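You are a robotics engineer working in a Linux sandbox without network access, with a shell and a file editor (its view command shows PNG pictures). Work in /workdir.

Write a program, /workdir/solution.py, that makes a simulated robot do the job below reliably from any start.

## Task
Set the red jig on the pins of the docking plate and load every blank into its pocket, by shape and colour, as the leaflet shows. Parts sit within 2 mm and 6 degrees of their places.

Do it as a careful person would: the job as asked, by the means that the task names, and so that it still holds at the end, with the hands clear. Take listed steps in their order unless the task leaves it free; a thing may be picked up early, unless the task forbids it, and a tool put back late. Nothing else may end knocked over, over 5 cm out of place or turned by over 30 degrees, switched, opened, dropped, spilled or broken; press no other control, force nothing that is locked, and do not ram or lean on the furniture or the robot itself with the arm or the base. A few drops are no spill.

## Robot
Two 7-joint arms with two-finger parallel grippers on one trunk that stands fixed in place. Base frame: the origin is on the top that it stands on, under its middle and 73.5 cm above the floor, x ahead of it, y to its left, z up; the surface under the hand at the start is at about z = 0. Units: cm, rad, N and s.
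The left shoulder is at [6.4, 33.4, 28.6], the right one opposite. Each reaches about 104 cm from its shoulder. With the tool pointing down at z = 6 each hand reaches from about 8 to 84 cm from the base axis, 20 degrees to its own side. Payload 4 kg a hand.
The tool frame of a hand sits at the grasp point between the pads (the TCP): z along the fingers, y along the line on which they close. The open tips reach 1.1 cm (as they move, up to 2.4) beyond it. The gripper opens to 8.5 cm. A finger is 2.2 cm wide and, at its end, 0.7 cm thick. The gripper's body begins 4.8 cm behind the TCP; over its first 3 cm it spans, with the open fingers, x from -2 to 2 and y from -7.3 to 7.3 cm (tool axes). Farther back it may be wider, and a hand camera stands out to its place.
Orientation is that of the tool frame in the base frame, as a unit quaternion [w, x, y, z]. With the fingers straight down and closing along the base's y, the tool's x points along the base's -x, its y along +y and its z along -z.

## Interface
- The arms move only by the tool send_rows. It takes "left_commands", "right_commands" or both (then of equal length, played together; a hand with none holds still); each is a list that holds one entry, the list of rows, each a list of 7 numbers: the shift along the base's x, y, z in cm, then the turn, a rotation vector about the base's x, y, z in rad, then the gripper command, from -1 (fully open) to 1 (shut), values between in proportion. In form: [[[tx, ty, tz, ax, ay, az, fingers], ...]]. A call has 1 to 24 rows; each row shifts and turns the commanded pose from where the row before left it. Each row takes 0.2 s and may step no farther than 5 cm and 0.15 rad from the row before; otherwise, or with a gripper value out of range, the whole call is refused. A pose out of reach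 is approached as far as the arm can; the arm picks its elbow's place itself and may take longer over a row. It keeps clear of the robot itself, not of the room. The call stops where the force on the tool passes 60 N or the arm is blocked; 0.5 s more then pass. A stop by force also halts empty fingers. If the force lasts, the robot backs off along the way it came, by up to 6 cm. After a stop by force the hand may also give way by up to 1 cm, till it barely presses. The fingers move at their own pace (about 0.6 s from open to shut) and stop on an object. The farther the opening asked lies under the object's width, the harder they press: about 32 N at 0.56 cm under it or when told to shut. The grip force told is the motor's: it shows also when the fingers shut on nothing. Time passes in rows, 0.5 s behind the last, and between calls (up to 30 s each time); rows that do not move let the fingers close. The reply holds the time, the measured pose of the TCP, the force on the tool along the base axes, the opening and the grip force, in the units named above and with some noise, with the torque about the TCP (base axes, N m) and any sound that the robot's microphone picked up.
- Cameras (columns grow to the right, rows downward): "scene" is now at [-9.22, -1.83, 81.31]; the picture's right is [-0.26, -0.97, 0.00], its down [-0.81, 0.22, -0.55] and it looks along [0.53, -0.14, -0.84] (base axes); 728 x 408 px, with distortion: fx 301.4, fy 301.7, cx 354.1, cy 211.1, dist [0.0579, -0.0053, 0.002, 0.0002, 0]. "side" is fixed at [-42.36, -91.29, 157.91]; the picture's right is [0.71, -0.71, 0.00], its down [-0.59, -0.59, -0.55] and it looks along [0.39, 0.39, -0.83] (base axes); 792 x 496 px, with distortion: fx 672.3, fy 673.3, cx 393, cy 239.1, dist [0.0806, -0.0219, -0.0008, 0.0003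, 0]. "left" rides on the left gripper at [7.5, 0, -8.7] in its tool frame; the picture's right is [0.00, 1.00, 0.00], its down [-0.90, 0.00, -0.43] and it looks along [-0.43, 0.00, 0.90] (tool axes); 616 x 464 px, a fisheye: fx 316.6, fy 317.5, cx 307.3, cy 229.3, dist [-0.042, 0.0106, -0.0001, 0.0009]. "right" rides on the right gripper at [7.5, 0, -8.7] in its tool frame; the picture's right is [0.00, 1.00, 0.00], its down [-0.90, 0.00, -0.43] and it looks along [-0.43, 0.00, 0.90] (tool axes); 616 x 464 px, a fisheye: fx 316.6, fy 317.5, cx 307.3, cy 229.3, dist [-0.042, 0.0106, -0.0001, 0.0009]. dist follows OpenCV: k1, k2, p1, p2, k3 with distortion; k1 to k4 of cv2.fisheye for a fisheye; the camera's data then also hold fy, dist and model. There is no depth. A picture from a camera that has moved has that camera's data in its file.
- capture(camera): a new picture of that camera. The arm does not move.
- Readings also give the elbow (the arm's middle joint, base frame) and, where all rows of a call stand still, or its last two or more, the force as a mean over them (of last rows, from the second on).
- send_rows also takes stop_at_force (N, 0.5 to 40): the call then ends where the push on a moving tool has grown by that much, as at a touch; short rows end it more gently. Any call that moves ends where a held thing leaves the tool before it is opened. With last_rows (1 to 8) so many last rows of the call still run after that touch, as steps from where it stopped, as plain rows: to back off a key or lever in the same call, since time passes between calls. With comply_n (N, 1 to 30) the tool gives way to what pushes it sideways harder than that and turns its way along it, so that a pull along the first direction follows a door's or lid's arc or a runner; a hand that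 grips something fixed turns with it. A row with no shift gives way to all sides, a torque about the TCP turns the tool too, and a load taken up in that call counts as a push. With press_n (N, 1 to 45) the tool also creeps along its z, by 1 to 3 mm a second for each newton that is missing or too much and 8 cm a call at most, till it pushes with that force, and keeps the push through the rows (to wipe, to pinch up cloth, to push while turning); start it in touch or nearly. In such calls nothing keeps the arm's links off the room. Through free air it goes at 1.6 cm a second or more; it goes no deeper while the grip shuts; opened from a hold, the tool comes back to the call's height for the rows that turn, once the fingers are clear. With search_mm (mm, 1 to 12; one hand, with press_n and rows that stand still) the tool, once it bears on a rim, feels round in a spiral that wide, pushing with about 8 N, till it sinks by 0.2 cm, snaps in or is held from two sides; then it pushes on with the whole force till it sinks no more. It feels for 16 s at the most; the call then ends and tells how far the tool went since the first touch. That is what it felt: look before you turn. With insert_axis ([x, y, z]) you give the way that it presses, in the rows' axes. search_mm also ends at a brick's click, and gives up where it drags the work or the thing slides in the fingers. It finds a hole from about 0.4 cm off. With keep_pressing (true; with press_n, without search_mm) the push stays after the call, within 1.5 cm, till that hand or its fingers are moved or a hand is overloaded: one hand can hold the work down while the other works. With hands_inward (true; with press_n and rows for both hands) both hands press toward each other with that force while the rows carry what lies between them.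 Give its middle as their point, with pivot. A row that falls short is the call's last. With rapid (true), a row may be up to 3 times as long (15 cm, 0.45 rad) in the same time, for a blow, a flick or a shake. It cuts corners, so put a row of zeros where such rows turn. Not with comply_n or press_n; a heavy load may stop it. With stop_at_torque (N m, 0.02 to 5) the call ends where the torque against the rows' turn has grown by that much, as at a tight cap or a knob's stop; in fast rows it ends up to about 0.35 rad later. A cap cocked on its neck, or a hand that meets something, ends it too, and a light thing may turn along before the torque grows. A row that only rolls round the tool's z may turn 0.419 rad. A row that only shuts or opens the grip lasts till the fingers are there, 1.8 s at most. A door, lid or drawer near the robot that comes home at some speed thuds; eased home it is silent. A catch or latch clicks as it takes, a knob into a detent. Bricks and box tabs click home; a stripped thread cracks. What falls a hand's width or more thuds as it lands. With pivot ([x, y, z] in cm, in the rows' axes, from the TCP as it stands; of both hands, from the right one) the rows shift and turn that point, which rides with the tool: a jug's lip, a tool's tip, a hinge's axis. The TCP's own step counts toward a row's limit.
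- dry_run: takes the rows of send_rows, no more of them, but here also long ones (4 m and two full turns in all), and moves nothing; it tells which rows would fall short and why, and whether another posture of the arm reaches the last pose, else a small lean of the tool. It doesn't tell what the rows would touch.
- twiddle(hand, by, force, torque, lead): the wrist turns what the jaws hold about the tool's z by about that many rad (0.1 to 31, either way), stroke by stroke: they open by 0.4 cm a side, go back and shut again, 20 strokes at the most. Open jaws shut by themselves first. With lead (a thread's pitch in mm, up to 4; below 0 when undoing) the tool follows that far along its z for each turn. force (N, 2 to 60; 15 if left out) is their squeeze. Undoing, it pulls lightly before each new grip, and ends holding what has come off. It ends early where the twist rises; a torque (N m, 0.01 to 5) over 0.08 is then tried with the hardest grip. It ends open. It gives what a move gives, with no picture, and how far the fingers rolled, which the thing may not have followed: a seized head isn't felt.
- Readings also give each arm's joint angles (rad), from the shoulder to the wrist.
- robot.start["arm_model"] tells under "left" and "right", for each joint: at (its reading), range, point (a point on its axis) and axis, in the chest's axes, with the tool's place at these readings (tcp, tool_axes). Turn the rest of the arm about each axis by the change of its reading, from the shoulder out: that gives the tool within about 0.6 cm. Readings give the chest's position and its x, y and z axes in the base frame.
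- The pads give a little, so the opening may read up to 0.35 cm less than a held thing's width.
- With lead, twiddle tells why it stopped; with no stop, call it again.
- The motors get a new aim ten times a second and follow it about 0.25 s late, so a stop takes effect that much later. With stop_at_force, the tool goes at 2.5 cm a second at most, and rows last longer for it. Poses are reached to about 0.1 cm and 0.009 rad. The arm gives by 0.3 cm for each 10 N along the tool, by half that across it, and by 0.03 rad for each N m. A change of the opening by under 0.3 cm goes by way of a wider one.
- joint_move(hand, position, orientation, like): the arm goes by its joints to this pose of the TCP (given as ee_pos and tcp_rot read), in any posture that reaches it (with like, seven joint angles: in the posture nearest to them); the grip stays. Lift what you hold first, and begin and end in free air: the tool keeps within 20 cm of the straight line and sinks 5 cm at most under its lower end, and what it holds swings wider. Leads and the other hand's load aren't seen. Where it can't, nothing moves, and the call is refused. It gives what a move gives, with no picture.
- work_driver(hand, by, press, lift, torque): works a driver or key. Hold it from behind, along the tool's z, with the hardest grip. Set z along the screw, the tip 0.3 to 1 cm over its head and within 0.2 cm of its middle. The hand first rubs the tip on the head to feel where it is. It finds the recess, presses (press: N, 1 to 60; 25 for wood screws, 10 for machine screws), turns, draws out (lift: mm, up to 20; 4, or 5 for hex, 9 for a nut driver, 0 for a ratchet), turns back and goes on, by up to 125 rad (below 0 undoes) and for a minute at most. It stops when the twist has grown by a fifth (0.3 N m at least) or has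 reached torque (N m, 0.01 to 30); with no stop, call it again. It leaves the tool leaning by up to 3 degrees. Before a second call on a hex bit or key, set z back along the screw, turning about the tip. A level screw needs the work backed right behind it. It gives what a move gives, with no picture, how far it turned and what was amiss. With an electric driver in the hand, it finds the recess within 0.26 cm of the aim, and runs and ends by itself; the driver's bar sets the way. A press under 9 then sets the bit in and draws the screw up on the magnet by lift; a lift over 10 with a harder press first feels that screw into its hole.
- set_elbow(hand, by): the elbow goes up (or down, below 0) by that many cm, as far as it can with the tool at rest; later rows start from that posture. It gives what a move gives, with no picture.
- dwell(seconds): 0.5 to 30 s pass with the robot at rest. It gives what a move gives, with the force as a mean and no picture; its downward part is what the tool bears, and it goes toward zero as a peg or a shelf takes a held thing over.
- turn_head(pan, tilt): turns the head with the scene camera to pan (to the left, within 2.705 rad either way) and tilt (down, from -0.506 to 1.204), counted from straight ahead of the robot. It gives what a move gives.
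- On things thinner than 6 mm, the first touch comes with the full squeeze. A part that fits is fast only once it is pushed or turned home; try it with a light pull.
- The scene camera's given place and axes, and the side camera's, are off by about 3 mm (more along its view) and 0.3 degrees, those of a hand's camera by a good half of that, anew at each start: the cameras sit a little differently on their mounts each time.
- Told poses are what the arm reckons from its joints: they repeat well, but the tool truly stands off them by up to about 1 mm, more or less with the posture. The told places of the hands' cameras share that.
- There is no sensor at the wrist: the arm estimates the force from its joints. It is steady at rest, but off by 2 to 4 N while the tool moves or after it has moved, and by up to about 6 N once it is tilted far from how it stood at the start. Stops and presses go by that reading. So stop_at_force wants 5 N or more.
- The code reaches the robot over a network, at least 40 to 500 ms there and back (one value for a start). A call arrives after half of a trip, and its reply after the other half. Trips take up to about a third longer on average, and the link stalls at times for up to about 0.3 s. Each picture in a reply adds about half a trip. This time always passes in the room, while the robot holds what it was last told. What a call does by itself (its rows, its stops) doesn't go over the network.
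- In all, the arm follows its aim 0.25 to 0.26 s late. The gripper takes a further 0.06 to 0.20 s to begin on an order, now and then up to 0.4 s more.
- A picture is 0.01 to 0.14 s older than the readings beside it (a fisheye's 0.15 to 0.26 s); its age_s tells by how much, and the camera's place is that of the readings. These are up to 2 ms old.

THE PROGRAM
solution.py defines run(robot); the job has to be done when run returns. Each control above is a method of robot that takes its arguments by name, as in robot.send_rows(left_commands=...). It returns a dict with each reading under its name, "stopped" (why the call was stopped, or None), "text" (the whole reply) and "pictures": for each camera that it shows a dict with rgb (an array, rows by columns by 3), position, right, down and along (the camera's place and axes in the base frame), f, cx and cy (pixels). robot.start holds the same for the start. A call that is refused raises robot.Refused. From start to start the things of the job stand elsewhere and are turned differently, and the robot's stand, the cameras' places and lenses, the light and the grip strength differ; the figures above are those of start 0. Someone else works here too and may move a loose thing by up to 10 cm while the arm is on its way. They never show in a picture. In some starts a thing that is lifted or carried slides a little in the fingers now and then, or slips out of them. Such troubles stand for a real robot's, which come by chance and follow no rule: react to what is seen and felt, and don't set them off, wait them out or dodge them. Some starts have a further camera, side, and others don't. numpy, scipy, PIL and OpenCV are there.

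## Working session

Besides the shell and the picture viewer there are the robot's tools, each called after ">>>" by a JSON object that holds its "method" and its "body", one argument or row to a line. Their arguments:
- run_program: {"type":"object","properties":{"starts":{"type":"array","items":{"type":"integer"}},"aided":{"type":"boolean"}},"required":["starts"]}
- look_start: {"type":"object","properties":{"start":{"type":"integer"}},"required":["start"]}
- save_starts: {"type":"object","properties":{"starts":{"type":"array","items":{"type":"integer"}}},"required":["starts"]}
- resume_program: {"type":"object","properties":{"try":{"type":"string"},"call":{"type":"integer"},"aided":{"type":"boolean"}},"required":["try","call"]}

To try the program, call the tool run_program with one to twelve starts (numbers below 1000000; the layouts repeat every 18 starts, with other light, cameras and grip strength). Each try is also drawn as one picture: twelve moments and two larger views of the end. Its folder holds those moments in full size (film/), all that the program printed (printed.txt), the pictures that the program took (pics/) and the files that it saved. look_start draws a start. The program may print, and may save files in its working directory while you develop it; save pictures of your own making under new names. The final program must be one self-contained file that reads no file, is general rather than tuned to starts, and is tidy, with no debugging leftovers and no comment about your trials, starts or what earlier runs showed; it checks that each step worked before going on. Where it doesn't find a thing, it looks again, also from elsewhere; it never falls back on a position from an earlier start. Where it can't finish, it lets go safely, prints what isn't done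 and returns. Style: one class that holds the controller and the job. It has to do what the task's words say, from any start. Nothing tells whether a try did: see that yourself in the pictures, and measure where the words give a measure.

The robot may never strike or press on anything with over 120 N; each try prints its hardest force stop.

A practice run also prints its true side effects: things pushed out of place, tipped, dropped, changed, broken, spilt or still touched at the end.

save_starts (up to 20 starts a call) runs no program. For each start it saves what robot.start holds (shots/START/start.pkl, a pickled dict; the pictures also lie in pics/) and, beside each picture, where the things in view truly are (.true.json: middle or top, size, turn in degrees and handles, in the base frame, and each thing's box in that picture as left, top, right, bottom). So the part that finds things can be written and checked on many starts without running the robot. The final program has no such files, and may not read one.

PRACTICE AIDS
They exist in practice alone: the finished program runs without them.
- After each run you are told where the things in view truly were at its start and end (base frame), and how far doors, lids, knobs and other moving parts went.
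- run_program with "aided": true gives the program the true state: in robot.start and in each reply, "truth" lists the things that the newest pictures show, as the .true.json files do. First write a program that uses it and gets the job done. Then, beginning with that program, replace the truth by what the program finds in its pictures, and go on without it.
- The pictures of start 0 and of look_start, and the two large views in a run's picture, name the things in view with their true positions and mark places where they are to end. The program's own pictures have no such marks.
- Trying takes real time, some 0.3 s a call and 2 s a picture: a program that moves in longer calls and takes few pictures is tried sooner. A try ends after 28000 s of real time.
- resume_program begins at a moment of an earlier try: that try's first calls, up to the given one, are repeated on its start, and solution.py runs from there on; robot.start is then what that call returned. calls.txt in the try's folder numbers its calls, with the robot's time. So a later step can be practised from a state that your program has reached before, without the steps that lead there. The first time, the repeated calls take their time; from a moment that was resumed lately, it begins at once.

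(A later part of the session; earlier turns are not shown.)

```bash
            fit = self.fit_jig(views, self.jig.pose, [0.5, 0.5, 0, 0.03, 0, 0], (12, 8, 5, 3, 2, 2),
                               mount_freedom=np.repeat([0.25, 0.006], 3))
            if fit.share > 0.7:
                self.jig.pose, self.mounts[self.hand] = fit.pose, fit.mount
                return
        raise RuntimeError(f"the {self.hand} camera's views of the jig don't agree")

    def measure_plate(self):
        """Measure the plate from above, and move the leaflet by what the scene camera was off."""
        for distance in (17, 21, 14):
            view = self.look_at(self.plate[:3], distance)
            fit = fit_edges([view], outline(PLATE, 0.3), spot_plate(view, self.plate, 4)[1], [0.5, 0.5, 0, 0.05, 0, 0], (4, 3, 2, 2))
            if fit.share > 0.6:
                self.leaflet = combined(fit.pose, combined(inverse(self.plate), self.leaflet))
                self.plate = fit.pose
                return
        raise RuntimeError("the plate's edges can't be made out")

    def note_blanks(self, view):
        """Bring the list of loose blanks up to date with what a view shows on the table."""
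        view = without(view, [self.leaflet_corners()])
        found = []
        for spot in blank_spots(view, BLANK_HEIGHT):
            clear = self.on_bench(spot) and polygon_gap(PLATE, seen_from(self.plate, spot)) > 0.5
            pixel = pixel_size(view, spot)
            better = [blank for blank in self.loose if blank.pixel < pixel and np.linalg.norm(blank.pose[:2] - spot[:2]) < 1]
            if clear and pixel < 0.25 and len(found) < 20:
                found += better or [identify_blank(view, spot)]
        kept = [blank for blank in found if blank.score > 0.45]
        kept += [blank for blank in self.loose if pixel_size(view, blank.pose[:3]) > 0.1 or blank.pose[2] > BLANK_HEIGHT + 0.2
                 or not in_sight(view, placed(regular(8, 2.2), blank.pose)).all()]
        self.loose = []
        for blank in kept:
            if all(np.linalg.norm(blank.pose[:2] - other.pose[:2]) > 2.2 for other in self.loose):
                self.loose.append(blank)

    def survey(self):
        """Look over the next part of the bench, beginning beside the plate; each round goes closer."""
        spots = placed(list(product(np.arange(-44, 50, 22), np.arange(-26, 25, 22))), self.plate) * [1, 1, 0]
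        spots = [spot for spot in spots if sheet_gap(self.leaflet, spot) > 2 and polygon_gap(PLATE, seen_from(self.plate, spot)) > 0]
        spots.sort(key=lambda spot: np.linalg.norm(seen_from(self.plate, spot)[:2] - (30, -2)))
        rounds, index = divmod(self.surveys, len(spots))
        self.surveys += 1
        yaw = self.pose()[3] + 2.0 * rounds * (index == 0)
        for hand in sorted(SHOULDERS, key=lambda hand: abs(SHOULDERS[hand][1] - spots[index][1] + 15)):
            if self.views_of(hand, spots[index], 20 - 5 * (rounds % 2), yaw):
                self.use(hand)
                if self.travel(self.views_of(hand, spots[index], 20 - 5 * (rounds % 2), yaw)):
                    return self.note_blanks(self.capture())
        return None

    def observe(self, thing):
        """Look at a thing from just before the grip; it is forgotten if it isn't there."""
        view = self.capture()
        if thing.kind == "jig":
            pose = self.sight_jig(view, thing.pose)
            if pose is None:
                self.park()
                self.find_jig(self.scene())
                return False
            thing.pose = pose
            return True
        if thing.pose[2] > BLANK_HEIGHT + 0.2:
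            fit = fit_edges([view], blank_edges(SHAPES[thing.kind].outline), thing.pose, [0.2, 0.2, 0, 0.05, 0, 0], (5, 3, 2))
            if fit.share < 0.35:
                self.loose.remove(thing)
                self.astray = thing
                raise RuntimeError(f"the {thing.kind} blank isn't where it fell")
            thing.pose = fit.pose
        else:
            self.loose = [blank for blank in self.loose if blank is not thing]
            self.note_blanks(view)
        return True

    def load_pose(self):
        return combined(self.pose(), inverse(self.load.hold))

    def pocket_pose(self, index, jig):
        _, x, y, turn = POCKETS[index]
        return combined(jig, pose_of(x, y, BLANK_HEIGHT - POCKET_DEPTH, turn))

    def sits_in_pocket(self, index, views):
        """Whether the views show a blank lying flat and square in its pocket."""
        kind = POCKETS[index][0]
        others = [body_of("jig", self.jig.pose)]
        views = [without(view, others) for view in views]
        target = self.pocket_pose(index, self.jig.pose)
        lean = 0.05 * (len(views) > 1)
        fit = fit_edges(views, outline(SHAPES[kind].outline, 0.2), target, [0.1, 0.1, 2 * lean, 0.03 * (SHAPES[kind] is not ROUND), lean, lean], (4, 3, 2))
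        distance, angle = apart(fit.pose, target)
        self.last_fit = fit, distance, angle
        return fit.share > 0.45 and distance < 0.2 and angle < 0.09

    def find_astray(self):
        """Find a thing that has left the hand, wherever and however it lies."""
        kind, near = self.astray.kind, self.astray.pose
        if kind == "jig":
            self.jig.pose = pose_of(*near[:2], JIG_HEIGHT + 1.5, near[3])
            self.rise(8)
            pose = self.sight_jig(self.look_at(self.jig.pose[:3], 14), self.jig.pose)
            if pose is None:
                self.park()
                self.find_jig(self.scene())
            else:
                self.jig.pose = pose
        else:
            self.rise(4)
            self.set_fingers(FULL_OPENING)
            views = self.look_round(np.array([*near[:2], 2.0]), (10, 10, 10))
            known = [body_of(thing.kind, thing.pose) for thing in [self.jig, *self.seated.values(), *self.loose]]
            blank = trace_blank([without(view, [self.leaflet_corners(), *known]) for view in views], kind, near)
            if blank:
                self.loose.append(blank)
            for view in views:
                self.note_blanks(view)
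        self.astray = None

    # ---- handling

    def rise(self, height):
        self.move(raised(self.pose(), height), stride=1.5, rest=2)

    def take(self, kind, target):
        """Find a thing of this kind, look at it closely, grip it and lift it."""
        seen = False
        for _ in range(40):
            plan = self.choose([self.jig] if kind == "jig" else [blank for blank in self.loose if blank.kind == kind], target)
            if plan is None and kind == "jig":
                break
            if plan is None:
                self.survey()
                seen = False
            elif seen and self.close_to(plan.look):
                return self.grip(plan)
            else:
                self.openings[self.hand] = plan.width + self.play(kind)
                self.follow(plan.approach)
                seen = self.observe(plan.thing)
        raise LookupError(f"no {kind} piece that a hand can take was found")

    def grip(self, plan):
        self.openings[self.hand] = plan.width + self.play(plan.kind)
        over = combined(plan.pick, pose_of(0, 0, 2.6 if plan.kind == "jig" else 1.4))
        gripped = self.move(over, stride=2.0) and self.settle(plan.pick)
        if gripped:
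            self.set_fingers(0.0)
            gripped = abs(self.width() - plan.width) < 0.25
        if not gripped:
            self.set_fingers(plan.width + self.play(plan.kind))
            self.move(plan.look, stride=1.5)
            raise RuntimeError(f"the grip on the {plan.kind} piece missed")
        self.loose = [blank for blank in self.loose if blank is not plan.thing]
        self.load = plan
        self.move(raised(plan.pick, LIFT), stride=1.0)

    def carry(self, place):
        """Bring the load over a place; tells whether there was a way."""
        for path in islice(self.laden_routes(self.pose(), raised(place, LIFT), self.load, self.load.hold), 3):
            if self.in_reach([*path, place]):
                self.follow(path)
                return True
        return False

    def lower(self, place):
        """Lower the load till it bears on something; tells how high over its place it stopped."""
        self.move(raised(place, -0.4), stride=0.2, stop_at_force=8)
        return self.pose()[2] - place[2]

    def release(self):
        load, self.load = self.load, None
        self.set_fingers(load.width + RELEASE_PLAY)
        self.move(raised(self.pose(), 1.5), combined(self.pose(), pose_of(0, 0, STANDOFF + 2 * (load.kind == "jig"))), stride=1.5, rest=2)

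    def set_down(self, target):
        """Put the load on a free spot of the table, from which a new grip can bring it to its target."""
        load, here = self.load, self.load_pose()
        if load.kind == "jig":
            options = [load.thing.pose]
        else:
            spots = placed(list(product(np.arange(-40, 50, 3), np.arange(-24, 13, 3))), self.plate) * [1, 1, 0] + (0, 0, BLANK_HEIGHT)
            spots = spots[self.gaps(spots[:, None] + level_grid(np.array([0, 0, -1.0]), 3, 1.5).reshape(-1, 3)).min(axis=1) > 0.95]
            options = np.array([pose_of(*spot, here[3] + turn) for spot in spots for turn in np.arange(-PI, PI, PI / 4)])
            places = combined(options, load.hold)
            costs = (0.1 * np.linalg.norm(options[:, :2] - here[:2], axis=1) + 0.05 * np.linalg.norm(options[:, :2] - target[:2], axis=1)
                     + 0.5 * np.abs(options[:, 3] - here[3]) + self.strain(self.hand, places, raised(places, LIFT)))
            best = np.argsort(costs)[:300]
            best = best[np.isfinite(costs[best] + self.crowding(places[best], hand_points(load.width, GRIP_PLAY)))]
            options = self.rated(options[best], target)
        for pose in options:
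            place = combined(pose, load.hold)
            if self.carry(place):
                self.lower(raised(place, -0.5))
                self.release()
                if load.kind != "jig":
                    self.loose.append(SimpleNamespace(kind=load.kind, pose=pose, pixel=1.0, score=1.0))
                return
        raise RuntimeError(f"there is no free spot for the {load.kind} piece")

    def rated(self, poses, target):
        """Those poses of the load from which it can go to its target easily, then the others."""
        put_off = []
        for pose in poses[::3]:
            plans = self.plans(SimpleNamespace(kind=self.load.kind, pose=pose), target)
            if plans and plans[0].cost < 6:
                yield pose
            else:
                put_off.append((plans[0].cost if plans else np.inf, pose))
        yield from (pose for _, pose in sorted(put_off, key=lambda pair: pair[0]))

    def aim(self, index):
        """Look at the load and at where it has to go; gives the hand's pose that seats it."""
        view, load, pose = self.capture(), self.load, self.load_pose()
        if load.kind == "jig":
            fit = self.fit_jig([view], pose, [0.5, 0.5, 0.3, 0.03, 0.02, 0.08], (16, 10, 6, 3, 2, 2))
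            if fit.share < 0.5:
                raise RuntimeError("the jig in the hand can't be made out")
            load.hold = combined(inverse(fit.pose), self.pose())
            return combined(raised(self.plate, JIG_HEIGHT), load.hold)
        jig = self.fit_jig([view], self.jig.pose, [0.1, 0.1, 0, 0.003, 0, 0], (4, 2, 2), [body_of(load.kind, pose)])
        shape = SHAPES[load.kind]
        fit = fit_edges([view], blank_edges(shape.outline, 0.1), pose, [0.1, 0.1, 0, 0.01 * (shape is not ROUND), 0, 0], (5, 3, 2))
        self.last_aim = jig, fit, pose
        if fit.share < 0.3 or apart(fit.pose, pose)[0] > 0.25:
            raise RuntimeError(f"the {load.kind} blank has slid in the fingers")
        return combined(self.pocket_pose(index, jig.pose), combined(inverse(fit.pose), self.pose()))

    def put(self, index):
        """Carry the load to its place and push it home, feeling for the hole if it stops on the rim."""
        if not self.carry(self.load.place):
            raise RuntimeError(f"there is no way for the {self.load.kind} piece")
        depth = PIN_HEIGHT if self.load.kind == "jig" else POCKET_DEPTH
        for _ in range(2):
            place = self.aim(index)
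            self.settle(raised(place, depth + 0.25))
            height = self.lower(place)
            if 0.25 < height < depth + 0.3:
                self.send(self.rest(2), press_n=10, search_mm=4, insert_axis=[0, 0, -1])
                height = self.pose()[2] - place[2]
            if height < 0.25:
                return self.release()
            self.move(raised(self.pose(), 1.0), raised(place, LIFT), stride=1.0, rest=2)
        raise RuntimeError(f"the {self.load.kind} piece doesn't go home")

    # ---- the job

    def in_place(self, index):
        """Check by a picture that what was just let go sits in its place."""
        if index is None:
            target = raised(self.plate, JIG_HEIGHT)
            self.jig.pose = target
            pose = self.sight_jig(self.capture(), target)
            distance, angle = (np.inf, 0) if pose is None else apart(pose, target)
            self.docked = distance < 0.3 and angle < 0.025
            thing, good = self.jig, self.docked
        else:
            thing = SimpleNamespace(kind=POCKETS[index][0], pose=self.pocket_pose(index, self.jig.pose))
            good = self.sits_in_pocket(index, [self.capture()])
            if good:
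                self.seated[index] = thing
        self.astray = None if good else thing
        return good

    def bring(self, index):
        """Bring the jig (no index) or a pocket's blank to its place, recovering from what goes wrong."""
        kind = "jig" if index is None else POCKETS[index][0]
        for _ in range(ATTEMPTS):
            target = raised(self.plate, JIG_HEIGHT) if index is None else self.pocket_pose(index, self.jig.pose)
            try:
                if self.load:
                    self.set_down(target)
                if self.astray:
                    self.find_astray()
                self.take(kind, target)
                if self.load.place is not None:
                    self.put(index)
                    if self.in_place(index):
                        return True
                    print(f"The {kind} piece doesn't sit right; it is taken up again.")
            except (RuntimeError, self.robot.Refused) as trouble:
                print(f"Trying again: {trouble}.")
            except LookupError as trouble:
                print(f"Giving this up for now: {trouble}.")
                break
        return False

    def inspect(self):
        """Look at the loaded jig from three sides; what doesn't sit right counts as astray again."""
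        self.openings[self.hand] = FULL_OPENING
        views = self.look_round(self.jig.pose[:3], (13, 13, 13))
        for index in list(self.seated):
            if not self.sits_in_pocket(index, views):
                print(f"The {POCKETS[index][0]} blank of pocket {index + 1} doesn't sit right.")
                self.astray = self.seated.pop(index)
                self.find_astray()

    def finish(self):
        """Let go safely, take the hand clear and tell what isn't done."""
        try:
            if self.load:
                self.lower(raised(self.pose(), -8))
                self.release()
            if self.plate is not None:
                self.park()
        except (RuntimeError, self.robot.Refused) as trouble:
            print(f"While taking the hand clear: {trouble}.")
        undone = [] if self.docked else ["the jig isn't on its pins"]
        undone += [f"pocket {index + 1} lacks its {pocket[0]} blank" for index, pocket in enumerate(POCKETS) if index not in self.seated]
        print("Not done: " + "; ".join(undone) + "." if undone else "The jig is docked and loaded.")

    def run(self):
        try:
            self.find_jig(self.find_fixtures())
            self.use("left")
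            self.measure_plate()
            if self.bring(None):
                self.use("right")
                for _ in range(3):
                    for index in range(len(POCKETS)):
                        if index not in self.seated:
                            self.bring(index)
                    if not self.load:
                        self.inspect()
                    if len(self.seated) == len(POCKETS):
                        break
        except (RuntimeError, self.robot.Refused) as trouble:
            print(f"Stopping: {trouble}.")
        finally:
            self.finish()


def run(robot):
    JigLoader(robot).run()
E
cat >> src/d_blanks.py <<'E'


def trace_blank(views, kind, near):
    """A blank of a known kind near a place, at any height and lean, from several views; or None."""
    shape, best = SHAPES[kind], None
    for height in (1.4, 2.0, 2.6, 3.2, 3.9):
        centre = np.array([*near[:2], height])
        maps = np.mean([edge_maps(view, level_grid(centre, 13, 0.12), 12) for view in views], axis=0)
        maps = np.array([cv2.dilate(layer, np.ones((3, 3), np.uint8)) for layer in maps])
        pose = search_edges(views[0], maps, centre, 0.12, outline(shape.outline, 0.3), turns_of(shape), 9)[1]
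        fit = fit_edges(views, blank_edges(shape.outline), pose, [0.3, 0.3, 0.3, 0.1 * (shape is not ROUND), 0.2, 0.2], (8, 6, 4, 3, 2))
        doubt = np.median([colour_doubts(*blank_colours(view, shape.outline, fit.pose), False)[kind] for view in views])
        score = fit.share * min(fit.count / 80, 1) - 0.5 * doubt
        if score > (best.score if best else 0.4):
            best = SimpleNamespace(kind=kind, pose=fit.pose, score=score, pixel=0.0)
    return best
E
sed -i 's/^def colour_doubts(top, body, ground):/def colour_doubts(top, body, ground, on_table=True):/; s/clutter = doubt(tinted.mean(), 0.25, 0.55)/clutter = doubt(tinted.mean(), 0.25, 0.55) * on_table/' src/d_blanks.py
sed -i 's/^LIFT, STANDOFF = 2.2, 4.4 .*/LIFT = 2.2  # how high things are carried\nSTANDOFF, JIG_STANDOFF = 4.4, 11.0  # how far back a hand looks before it grips/' src/a_model.py
cat > dev/z_dev.py <<'E'


# ======== development wrapper (never in the final program)
import pickle as _pk, time as _tm, sys as _sys, traceback as _tb
np.set_printoptions(precision=2, suppress=True, linewidth=220)
class _Proxy:
    def __init__(s, robot):
        s.r = robot; s.Refused = robot.Refused; s.n = 0; s.job = None; s.truth = robot.start.get('truth'); s.caps = []; s.t0 = _tm.time(); s.dry = 0
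        s.start = {k: v for k, v in robot.start.items() if k != 'truth'}
    def __getattr__(s, name):
        f = getattr(s.r, name)
        def call(**k):
            r = f(**k); s.n += 1; j = s.job; h = j.hand
            st = [fr.name for fr in _tb.extract_stack()[:-1] if fr.name not in ('run', 'call', '<module>', 'wrapped', '<listcomp>')][-5:]
            if r.get('truth') is not None and name == 'capture': s.truth = r['truth']
            if name == 'capture':
                s.caps.append(dict(n=s.n, cam=k['camera'], stack=st, truth=r.get('truth'), pose=j.pose(), width=j.width(), mount=j.mounts.get(h), plate=j.plate, leaflet=j.leaflet,
                                   jig=j.jig and j.jig.pose.copy(), seated={i: (b.kind, b.pose) for i, b in j.seated.items()}, loose=[(b.kind, b.pose) for b in j.loose],
                                   load=j.load and (j.load.kind, j.load_pose()), astray=j.astray and (j.astray.kind, j.astray.pose), pic={a: b for a, b in r['pictures'][k['camera']].items() if a != 'rgb'}))
                cv2.imwrite('c%04d.png' % s.n, np.asarray(r['pictures'][k['camera']]['rgb'])[:, :, ::-1]); _pk.dump(s.caps, open('caps.pkl', 'wb'))
                print(f'  [{s.n}] capture', k['camera'], '/'.join(st))
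            elif name == 'dry_run':
                if 'fall short' in r['text']: print(f'  [{s.n}] dry', r['text'][:150])
            else:
                j0 = j.readings; j.readings = r; p = j.pose(); j.readings = j0
                rows = k.get(h + '_commands', [[]])[0]
                print(f'  [{s.n}] t{r["time_s"]:.0f}/{_tm.time()-s.t0:.0f} {st[-3:]}', h[0], len(rows), np.array2string(p, precision=3), 'w', r[h + '_grip_width'], 'F', r[h + '_contact_force'], 'q', np.array2string(np.array(r[h + '_joint angles']), precision=1), (r['stopped'] or '')[:110], r['text'].split('\n')[0][:200] if 'search_mm' in k else '')
            return {a: b for a, b in r.items() if a != 'truth'}
        return call
def _true(px, kind, pose):
    T = [t for t in (px.truth or []) if t['name'].startswith('red jig' if kind == 'jig' else kind) and ('blank' in t['name'] or kind == 'jig')]
    if not T: return ''
    t = min(T, key=lambda t: np.hypot(*(np.array(t['centre'][:2]) - pose[:2])))
    c = placed([(0, 0, 0.7 if kind == 'jig' else -0.7)], pose)[0]
    return f"TRUE-est {np.array(t['centre']) - c} yaw {np.degrees(wrap(np.radians(t['yaw']) - pose[3], 2 * PI / SHAPES[kind].repeats)):.1f} tilt {t['tilt']}"
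def run(robot):
    px = _Proxy(robot); job = JigLoader(px); px.job = job
    def hook(name, after):
        f = getattr(job, name)
        def wrapped(*a, **k):
            r = None
            try:
                r = f(*a, **k); return r
            finally:
                try: after(r, *a)
                except Exception as e: print('   hook error', name, repr(e))
        setattr(job, name, wrapped)
    hook('find_fixtures', lambda r: print('FIXTURES', job.plate, job.leaflet))
    hook('calibrate', lambda r: print('CALIB', job.hand, np.array2string(job.mounts[job.hand], precision=4), np.array2string(job.jig.pose, precision=3), _true(px, 'jig', job.jig.pose)))
    hook('measure_plate', lambda r: print('PLATE', np.array2string(job.plate, precision=3), job.leaflet))
    hook('note_blanks', lambda r, v: print('MAP', ' '.join(f'{b.kind}({b.pose[0]:.0f},{b.pose[1]:.0f}){b.score:.2f}' for b in job.loose)))
    hook('choose', lambda r, *a: print('PLAN', r and (r.kind, r.hand, round(float(r.cost), 1), r.width, r.pick, r.place, _true(px, r.kind, r.thing.pose))))
    def aim(r, i):
        if i is None: print('AIM jig', np.array2string(job.load.hold, precision=3), _true(px, 'jig', job.load_pose()))
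        else:
            jig, fit, pose = job.last_aim
            print('AIM', i, job.load.kind, 'jig', np.array2string((jig.pose - job.jig.pose)[:4], precision=3), jig.count, '%.2f' % jig.share, 'blank', np.array2string(combined(inverse(pose), fit.pose)[:4], precision=3), fit.count, '%.2f' % fit.share, _true(px, job.load.kind, pose))
    hook('aim', aim)
    hook('lower', lambda r, p: print('LOWER %.2f' % r, (job.pose() - p)[:2]))
    hook('sits_in_pocket', lambda r, i, v: print('SEAT', i, POCKETS[i][0], r, '%.2f %d d %.2f a %.3f' % (job.last_fit[0].share, job.last_fit[0].count, *job.last_fit[1:]), _true(px, POCKETS[i][0], job.pocket_pose(i, job.jig.pose))))
    hook('find_astray', lambda r: print('ASTRAY', [(b.kind, b.pose, round(b.score, 2), _true(px, b.kind, b.pose)) for b in job.loose if b.pixel == 0], job.jig.pose))
    try: job.run()
    except Exception: _tb.print_exc(file=_sys.stdout)
    print('REAL %.0f s, calls %d' % (_tm.time() - px.t0, px.n))
E
cat > dev/build.sh <<'E'
#!/bin/bash
cd /workdir
cat src/[a-y]_*.py > solution.py
[ "$1" = final ] || cat dev/z_dev.py >> solution.py
python -c "import ast;ast.parse(open('solution.py').read())" && wc -l solution.py
E
chmod +x dev/build.sh; dev/build.sh; python -m pyflakes solution.py 2>&1 | head
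```

```text
1329 solution.py
python3.13: No module named pyflakes
```

>>> {"method": "run_program", "body": {
  "starts": [0],
  "aided": true
}}

```text
start 0: the program ran to its end; ended at 2001 s after 2232 calls; force stops 0; side effects: none; picture: runs/007_start0/film.png
truly, at the start (base frame, cm): red jig middle [29.3, 18.4, 1.7], turned -66.0 degrees; white name blank middle [44.4, -64.1, 0.7], turned -76.0 degrees; white name blank middle [15.7, -28.2, 0.7], turned -90.0 degrees; white name blank middle [59.8, -39.4, 0.7], turned 38.0 degrees; white name blank middle [34.5, -52.0, 0.7], turned 137.0 degrees; blue hexagon blank middle [51.3, -40.1, 0.7], turned 26.0 degrees; yellow hexagon blank middle [20.8, -65.5, 0.7], turned 95.0 degrees; yellow hexagon blank middle [18.1, -34.2, 0.7], turned -102.0 degrees; blue hexagon blank middle [44.8, -50.8, 0.7], turned 152.0 degrees; gold round blank middle [31.2, -44.1, 0.7], turned 131.0 degrees; black round blank middle [16.5, -42.4, 0.7], turned 142.0 degrees; gold round blank middle [30.1, -31.8, 0.7], turned -87.0 degrees; black round blank middle [26.9, -54.9, 0.7], turned 77.0 degrees; beech shield blank middle [39.2, -42.2, 0.7], turned -21.0 degrees; beech shield blank middle [11.2, -54.7, 0.7], turned -79.0 degrees; beech shield blank middle [32.3, -36.8, 0.7], turned 81.0 degrees
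truly, at the end (base frame, cm): red jig middle [36.0, -14.0, 2.5], turned -90.0 degrees; white name blank middle [44.2, -17.0, 1.9], turned 90.0 degrees; white name blank middle [44.2, -22.7, 1.9], turned 90.0 degrees; white name blank middle [44.2, -11.1, 1.9], turned -90.0 degrees; white name blank middle [44.2, -5.4, 1.9], turned -90.0 degrees; blue hexagon blank middle [39.6, -5.3, 1.9], turned 90.0 degrees; yellow hexagon blank middle [39.6, -16.9, 1.9], turned -150.0 degrees; yellow hexagon blank middle [39.6, -11.1, 1.9], turned 90.0 degrees; blue hexagon blank middle [39.6, -22.7, 1.9], turned -150.0 degrees; gold round blank middle [32.4, -16.9, 1.9], turned -170.0 degrees; black round blank middle [32.4, -11.1, 1.9], turned -158.0 degrees; gold round blank middle [32.4, -5.3, 1.9], turned -57.0 degrees; black round blank middle [32.4, -22.8, 1.9], turned 137.0 degrees; beech shield blank middle [27.8, -11.3, 1.9], turned -90.0 degrees; beech shield blank middle [27.8, -17.0, 1.9], turned -90.0 degrees; beech shield blank middle [27.8, -5.3, 1.9], turned 90.0 degrees
)0.51 white(66,1)0.46 white(56,8)0.53 black(-7,-1)0.53 black(-7,-5)0.50 black(-2,-7)0.49 white(49,7)0.67 black(0,2)0.48 black(-6,2)0.55 white(0,-4)0.46 white(-5,-4)0.46 beech(50,-20)0.49 white(59,-33)0.46 white(64,-1)0.49 white(6,41)0.49 white(-8,-59)0.47 black(32,-11)0.69
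Giving this up for now: no black piece that a hand can take was found.
  [2223] t1987/4202 ['follow', 'move', 'send'] r 13 [ 36.071 -14.02   14.74   -0.656  -0.003  -0.003] w 8.53 F [3.2, 2.4, -0.5] q [ 1.4  0.5  1.1  2.  -0.5  1.   2.5]  
  [2224] capture right _run_code/inspect/look_round/look_at/capture
  [2226] t1992/4209 ['follow', 'move', 'send'] r 18 [ 35.934 -13.974  14.75   -2.564   0.006  -0.002] w 8.53 F [3.7, 1.8, -1.7] q [ 1.5  0.8  1.6  2.  -0.8  1.3  1. ]  
  [2227] capture right _run_code/inspect/look_round/look_at/capture
  [2229] t1996/4216 ['follow', 'move', 'send'] r 18 [ 36.032 -13.983  14.79    1.826   0.001   0.006] w 8.53 F [3.2, 2.1, -0.9] q [ 1.5  1.2  1.9  2.  -1.   1.7 -0.6]  
  [2230] capture right _run_code/inspect/look_round/look_at/capture
SEAT 0 white True 0.99 164 d 0.10 a 0.015 TRUE-est [-0.01 -0.12 -0.  ] yaw 0.1 tilt 0
SEAT 1 white True 1.00 180 d 0.06 a 0.013 TRUE-est [-0.   -0.02 -0.  ] yaw 0.1 tilt 0
SEAT 2 white True 0.99 179 d 0.12 a 0.016 TRUE-est [ 0.   -0.12 -0.  ] yaw 0.1 tilt 0
SEAT 4 blue True 0.96 138 d 0.08 a 0.012 TRUE-est [-0.01 -0.03 -0.  ] yaw 0.1 tilt 0
SEAT 5 yellow True 1.00 144 d 0.09 a 0.014 TRUE-est [-0.   -0.03 -0.  ] yaw 0.1 tilt 0
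SEAT 6 yellow True 0.98 141 d 0.08 a 0.010 TRUE-est [ 0.   -0.03 -0.  ] yaw 0.1 tilt 0
SEAT 7 blue True 0.93 134 d 0.05 a 0.014 TRUE-est [ 0.01 -0.03 -0.  ] yaw 0.1 tilt 0
SEAT 8 gold True 0.97 139 d 0.10 a 0.033 TRUE-est [-0.01 -0.03 -0.  ] yaw 3.1 tilt 0
SEAT 10 gold True 0.94 135 d 0.17 a 0.019 TRUE-est [ 0.   -0.03 -0.  ] yaw -4.9 tilt 0
SEAT 11 black True 0.78 113 d 0.16 a 0.028 TRUE-est [ 0.01 -0.13 -0.  ] yaw 2.1 tilt 0
SEAT 12 beech True 1.00 165 d 0.10 a 0.013 TRUE-est [-0.01 -0.12 -0.  ] yaw 0.1 tilt 0
SEAT 13 beech True 1.00 165 d 0.15 a 0.014 TRUE-est [-0.   -0.16 -0.  ] yaw 0.1 tilt 0
SEAT 14 beech True 1.00 165 d 0.13 a 0.014 TRUE-est [ 0.   -0.06 -0.  ] yaw 0.1 tilt 0
SEAT 3 white True 1.00 180 d 0.04 a 0.007 TRUE-est [ 0.01 -0.02 -0.  ] yaw 0.1 tilt 0
  [2232] t2001/4223 ['follow', 'move', 'send'] r 16 [ 31.929 -56.119  27.98    1.82   -0.005  -0.004] w 8.53 F [1.8, 1.9, -1.3] q [ 0.4  0.5  1.7  1.8 -0.5  1.5  0.1]  
Not done: pocket 10 lacks its black blank.
REAL 4223 s, calls 2232
```

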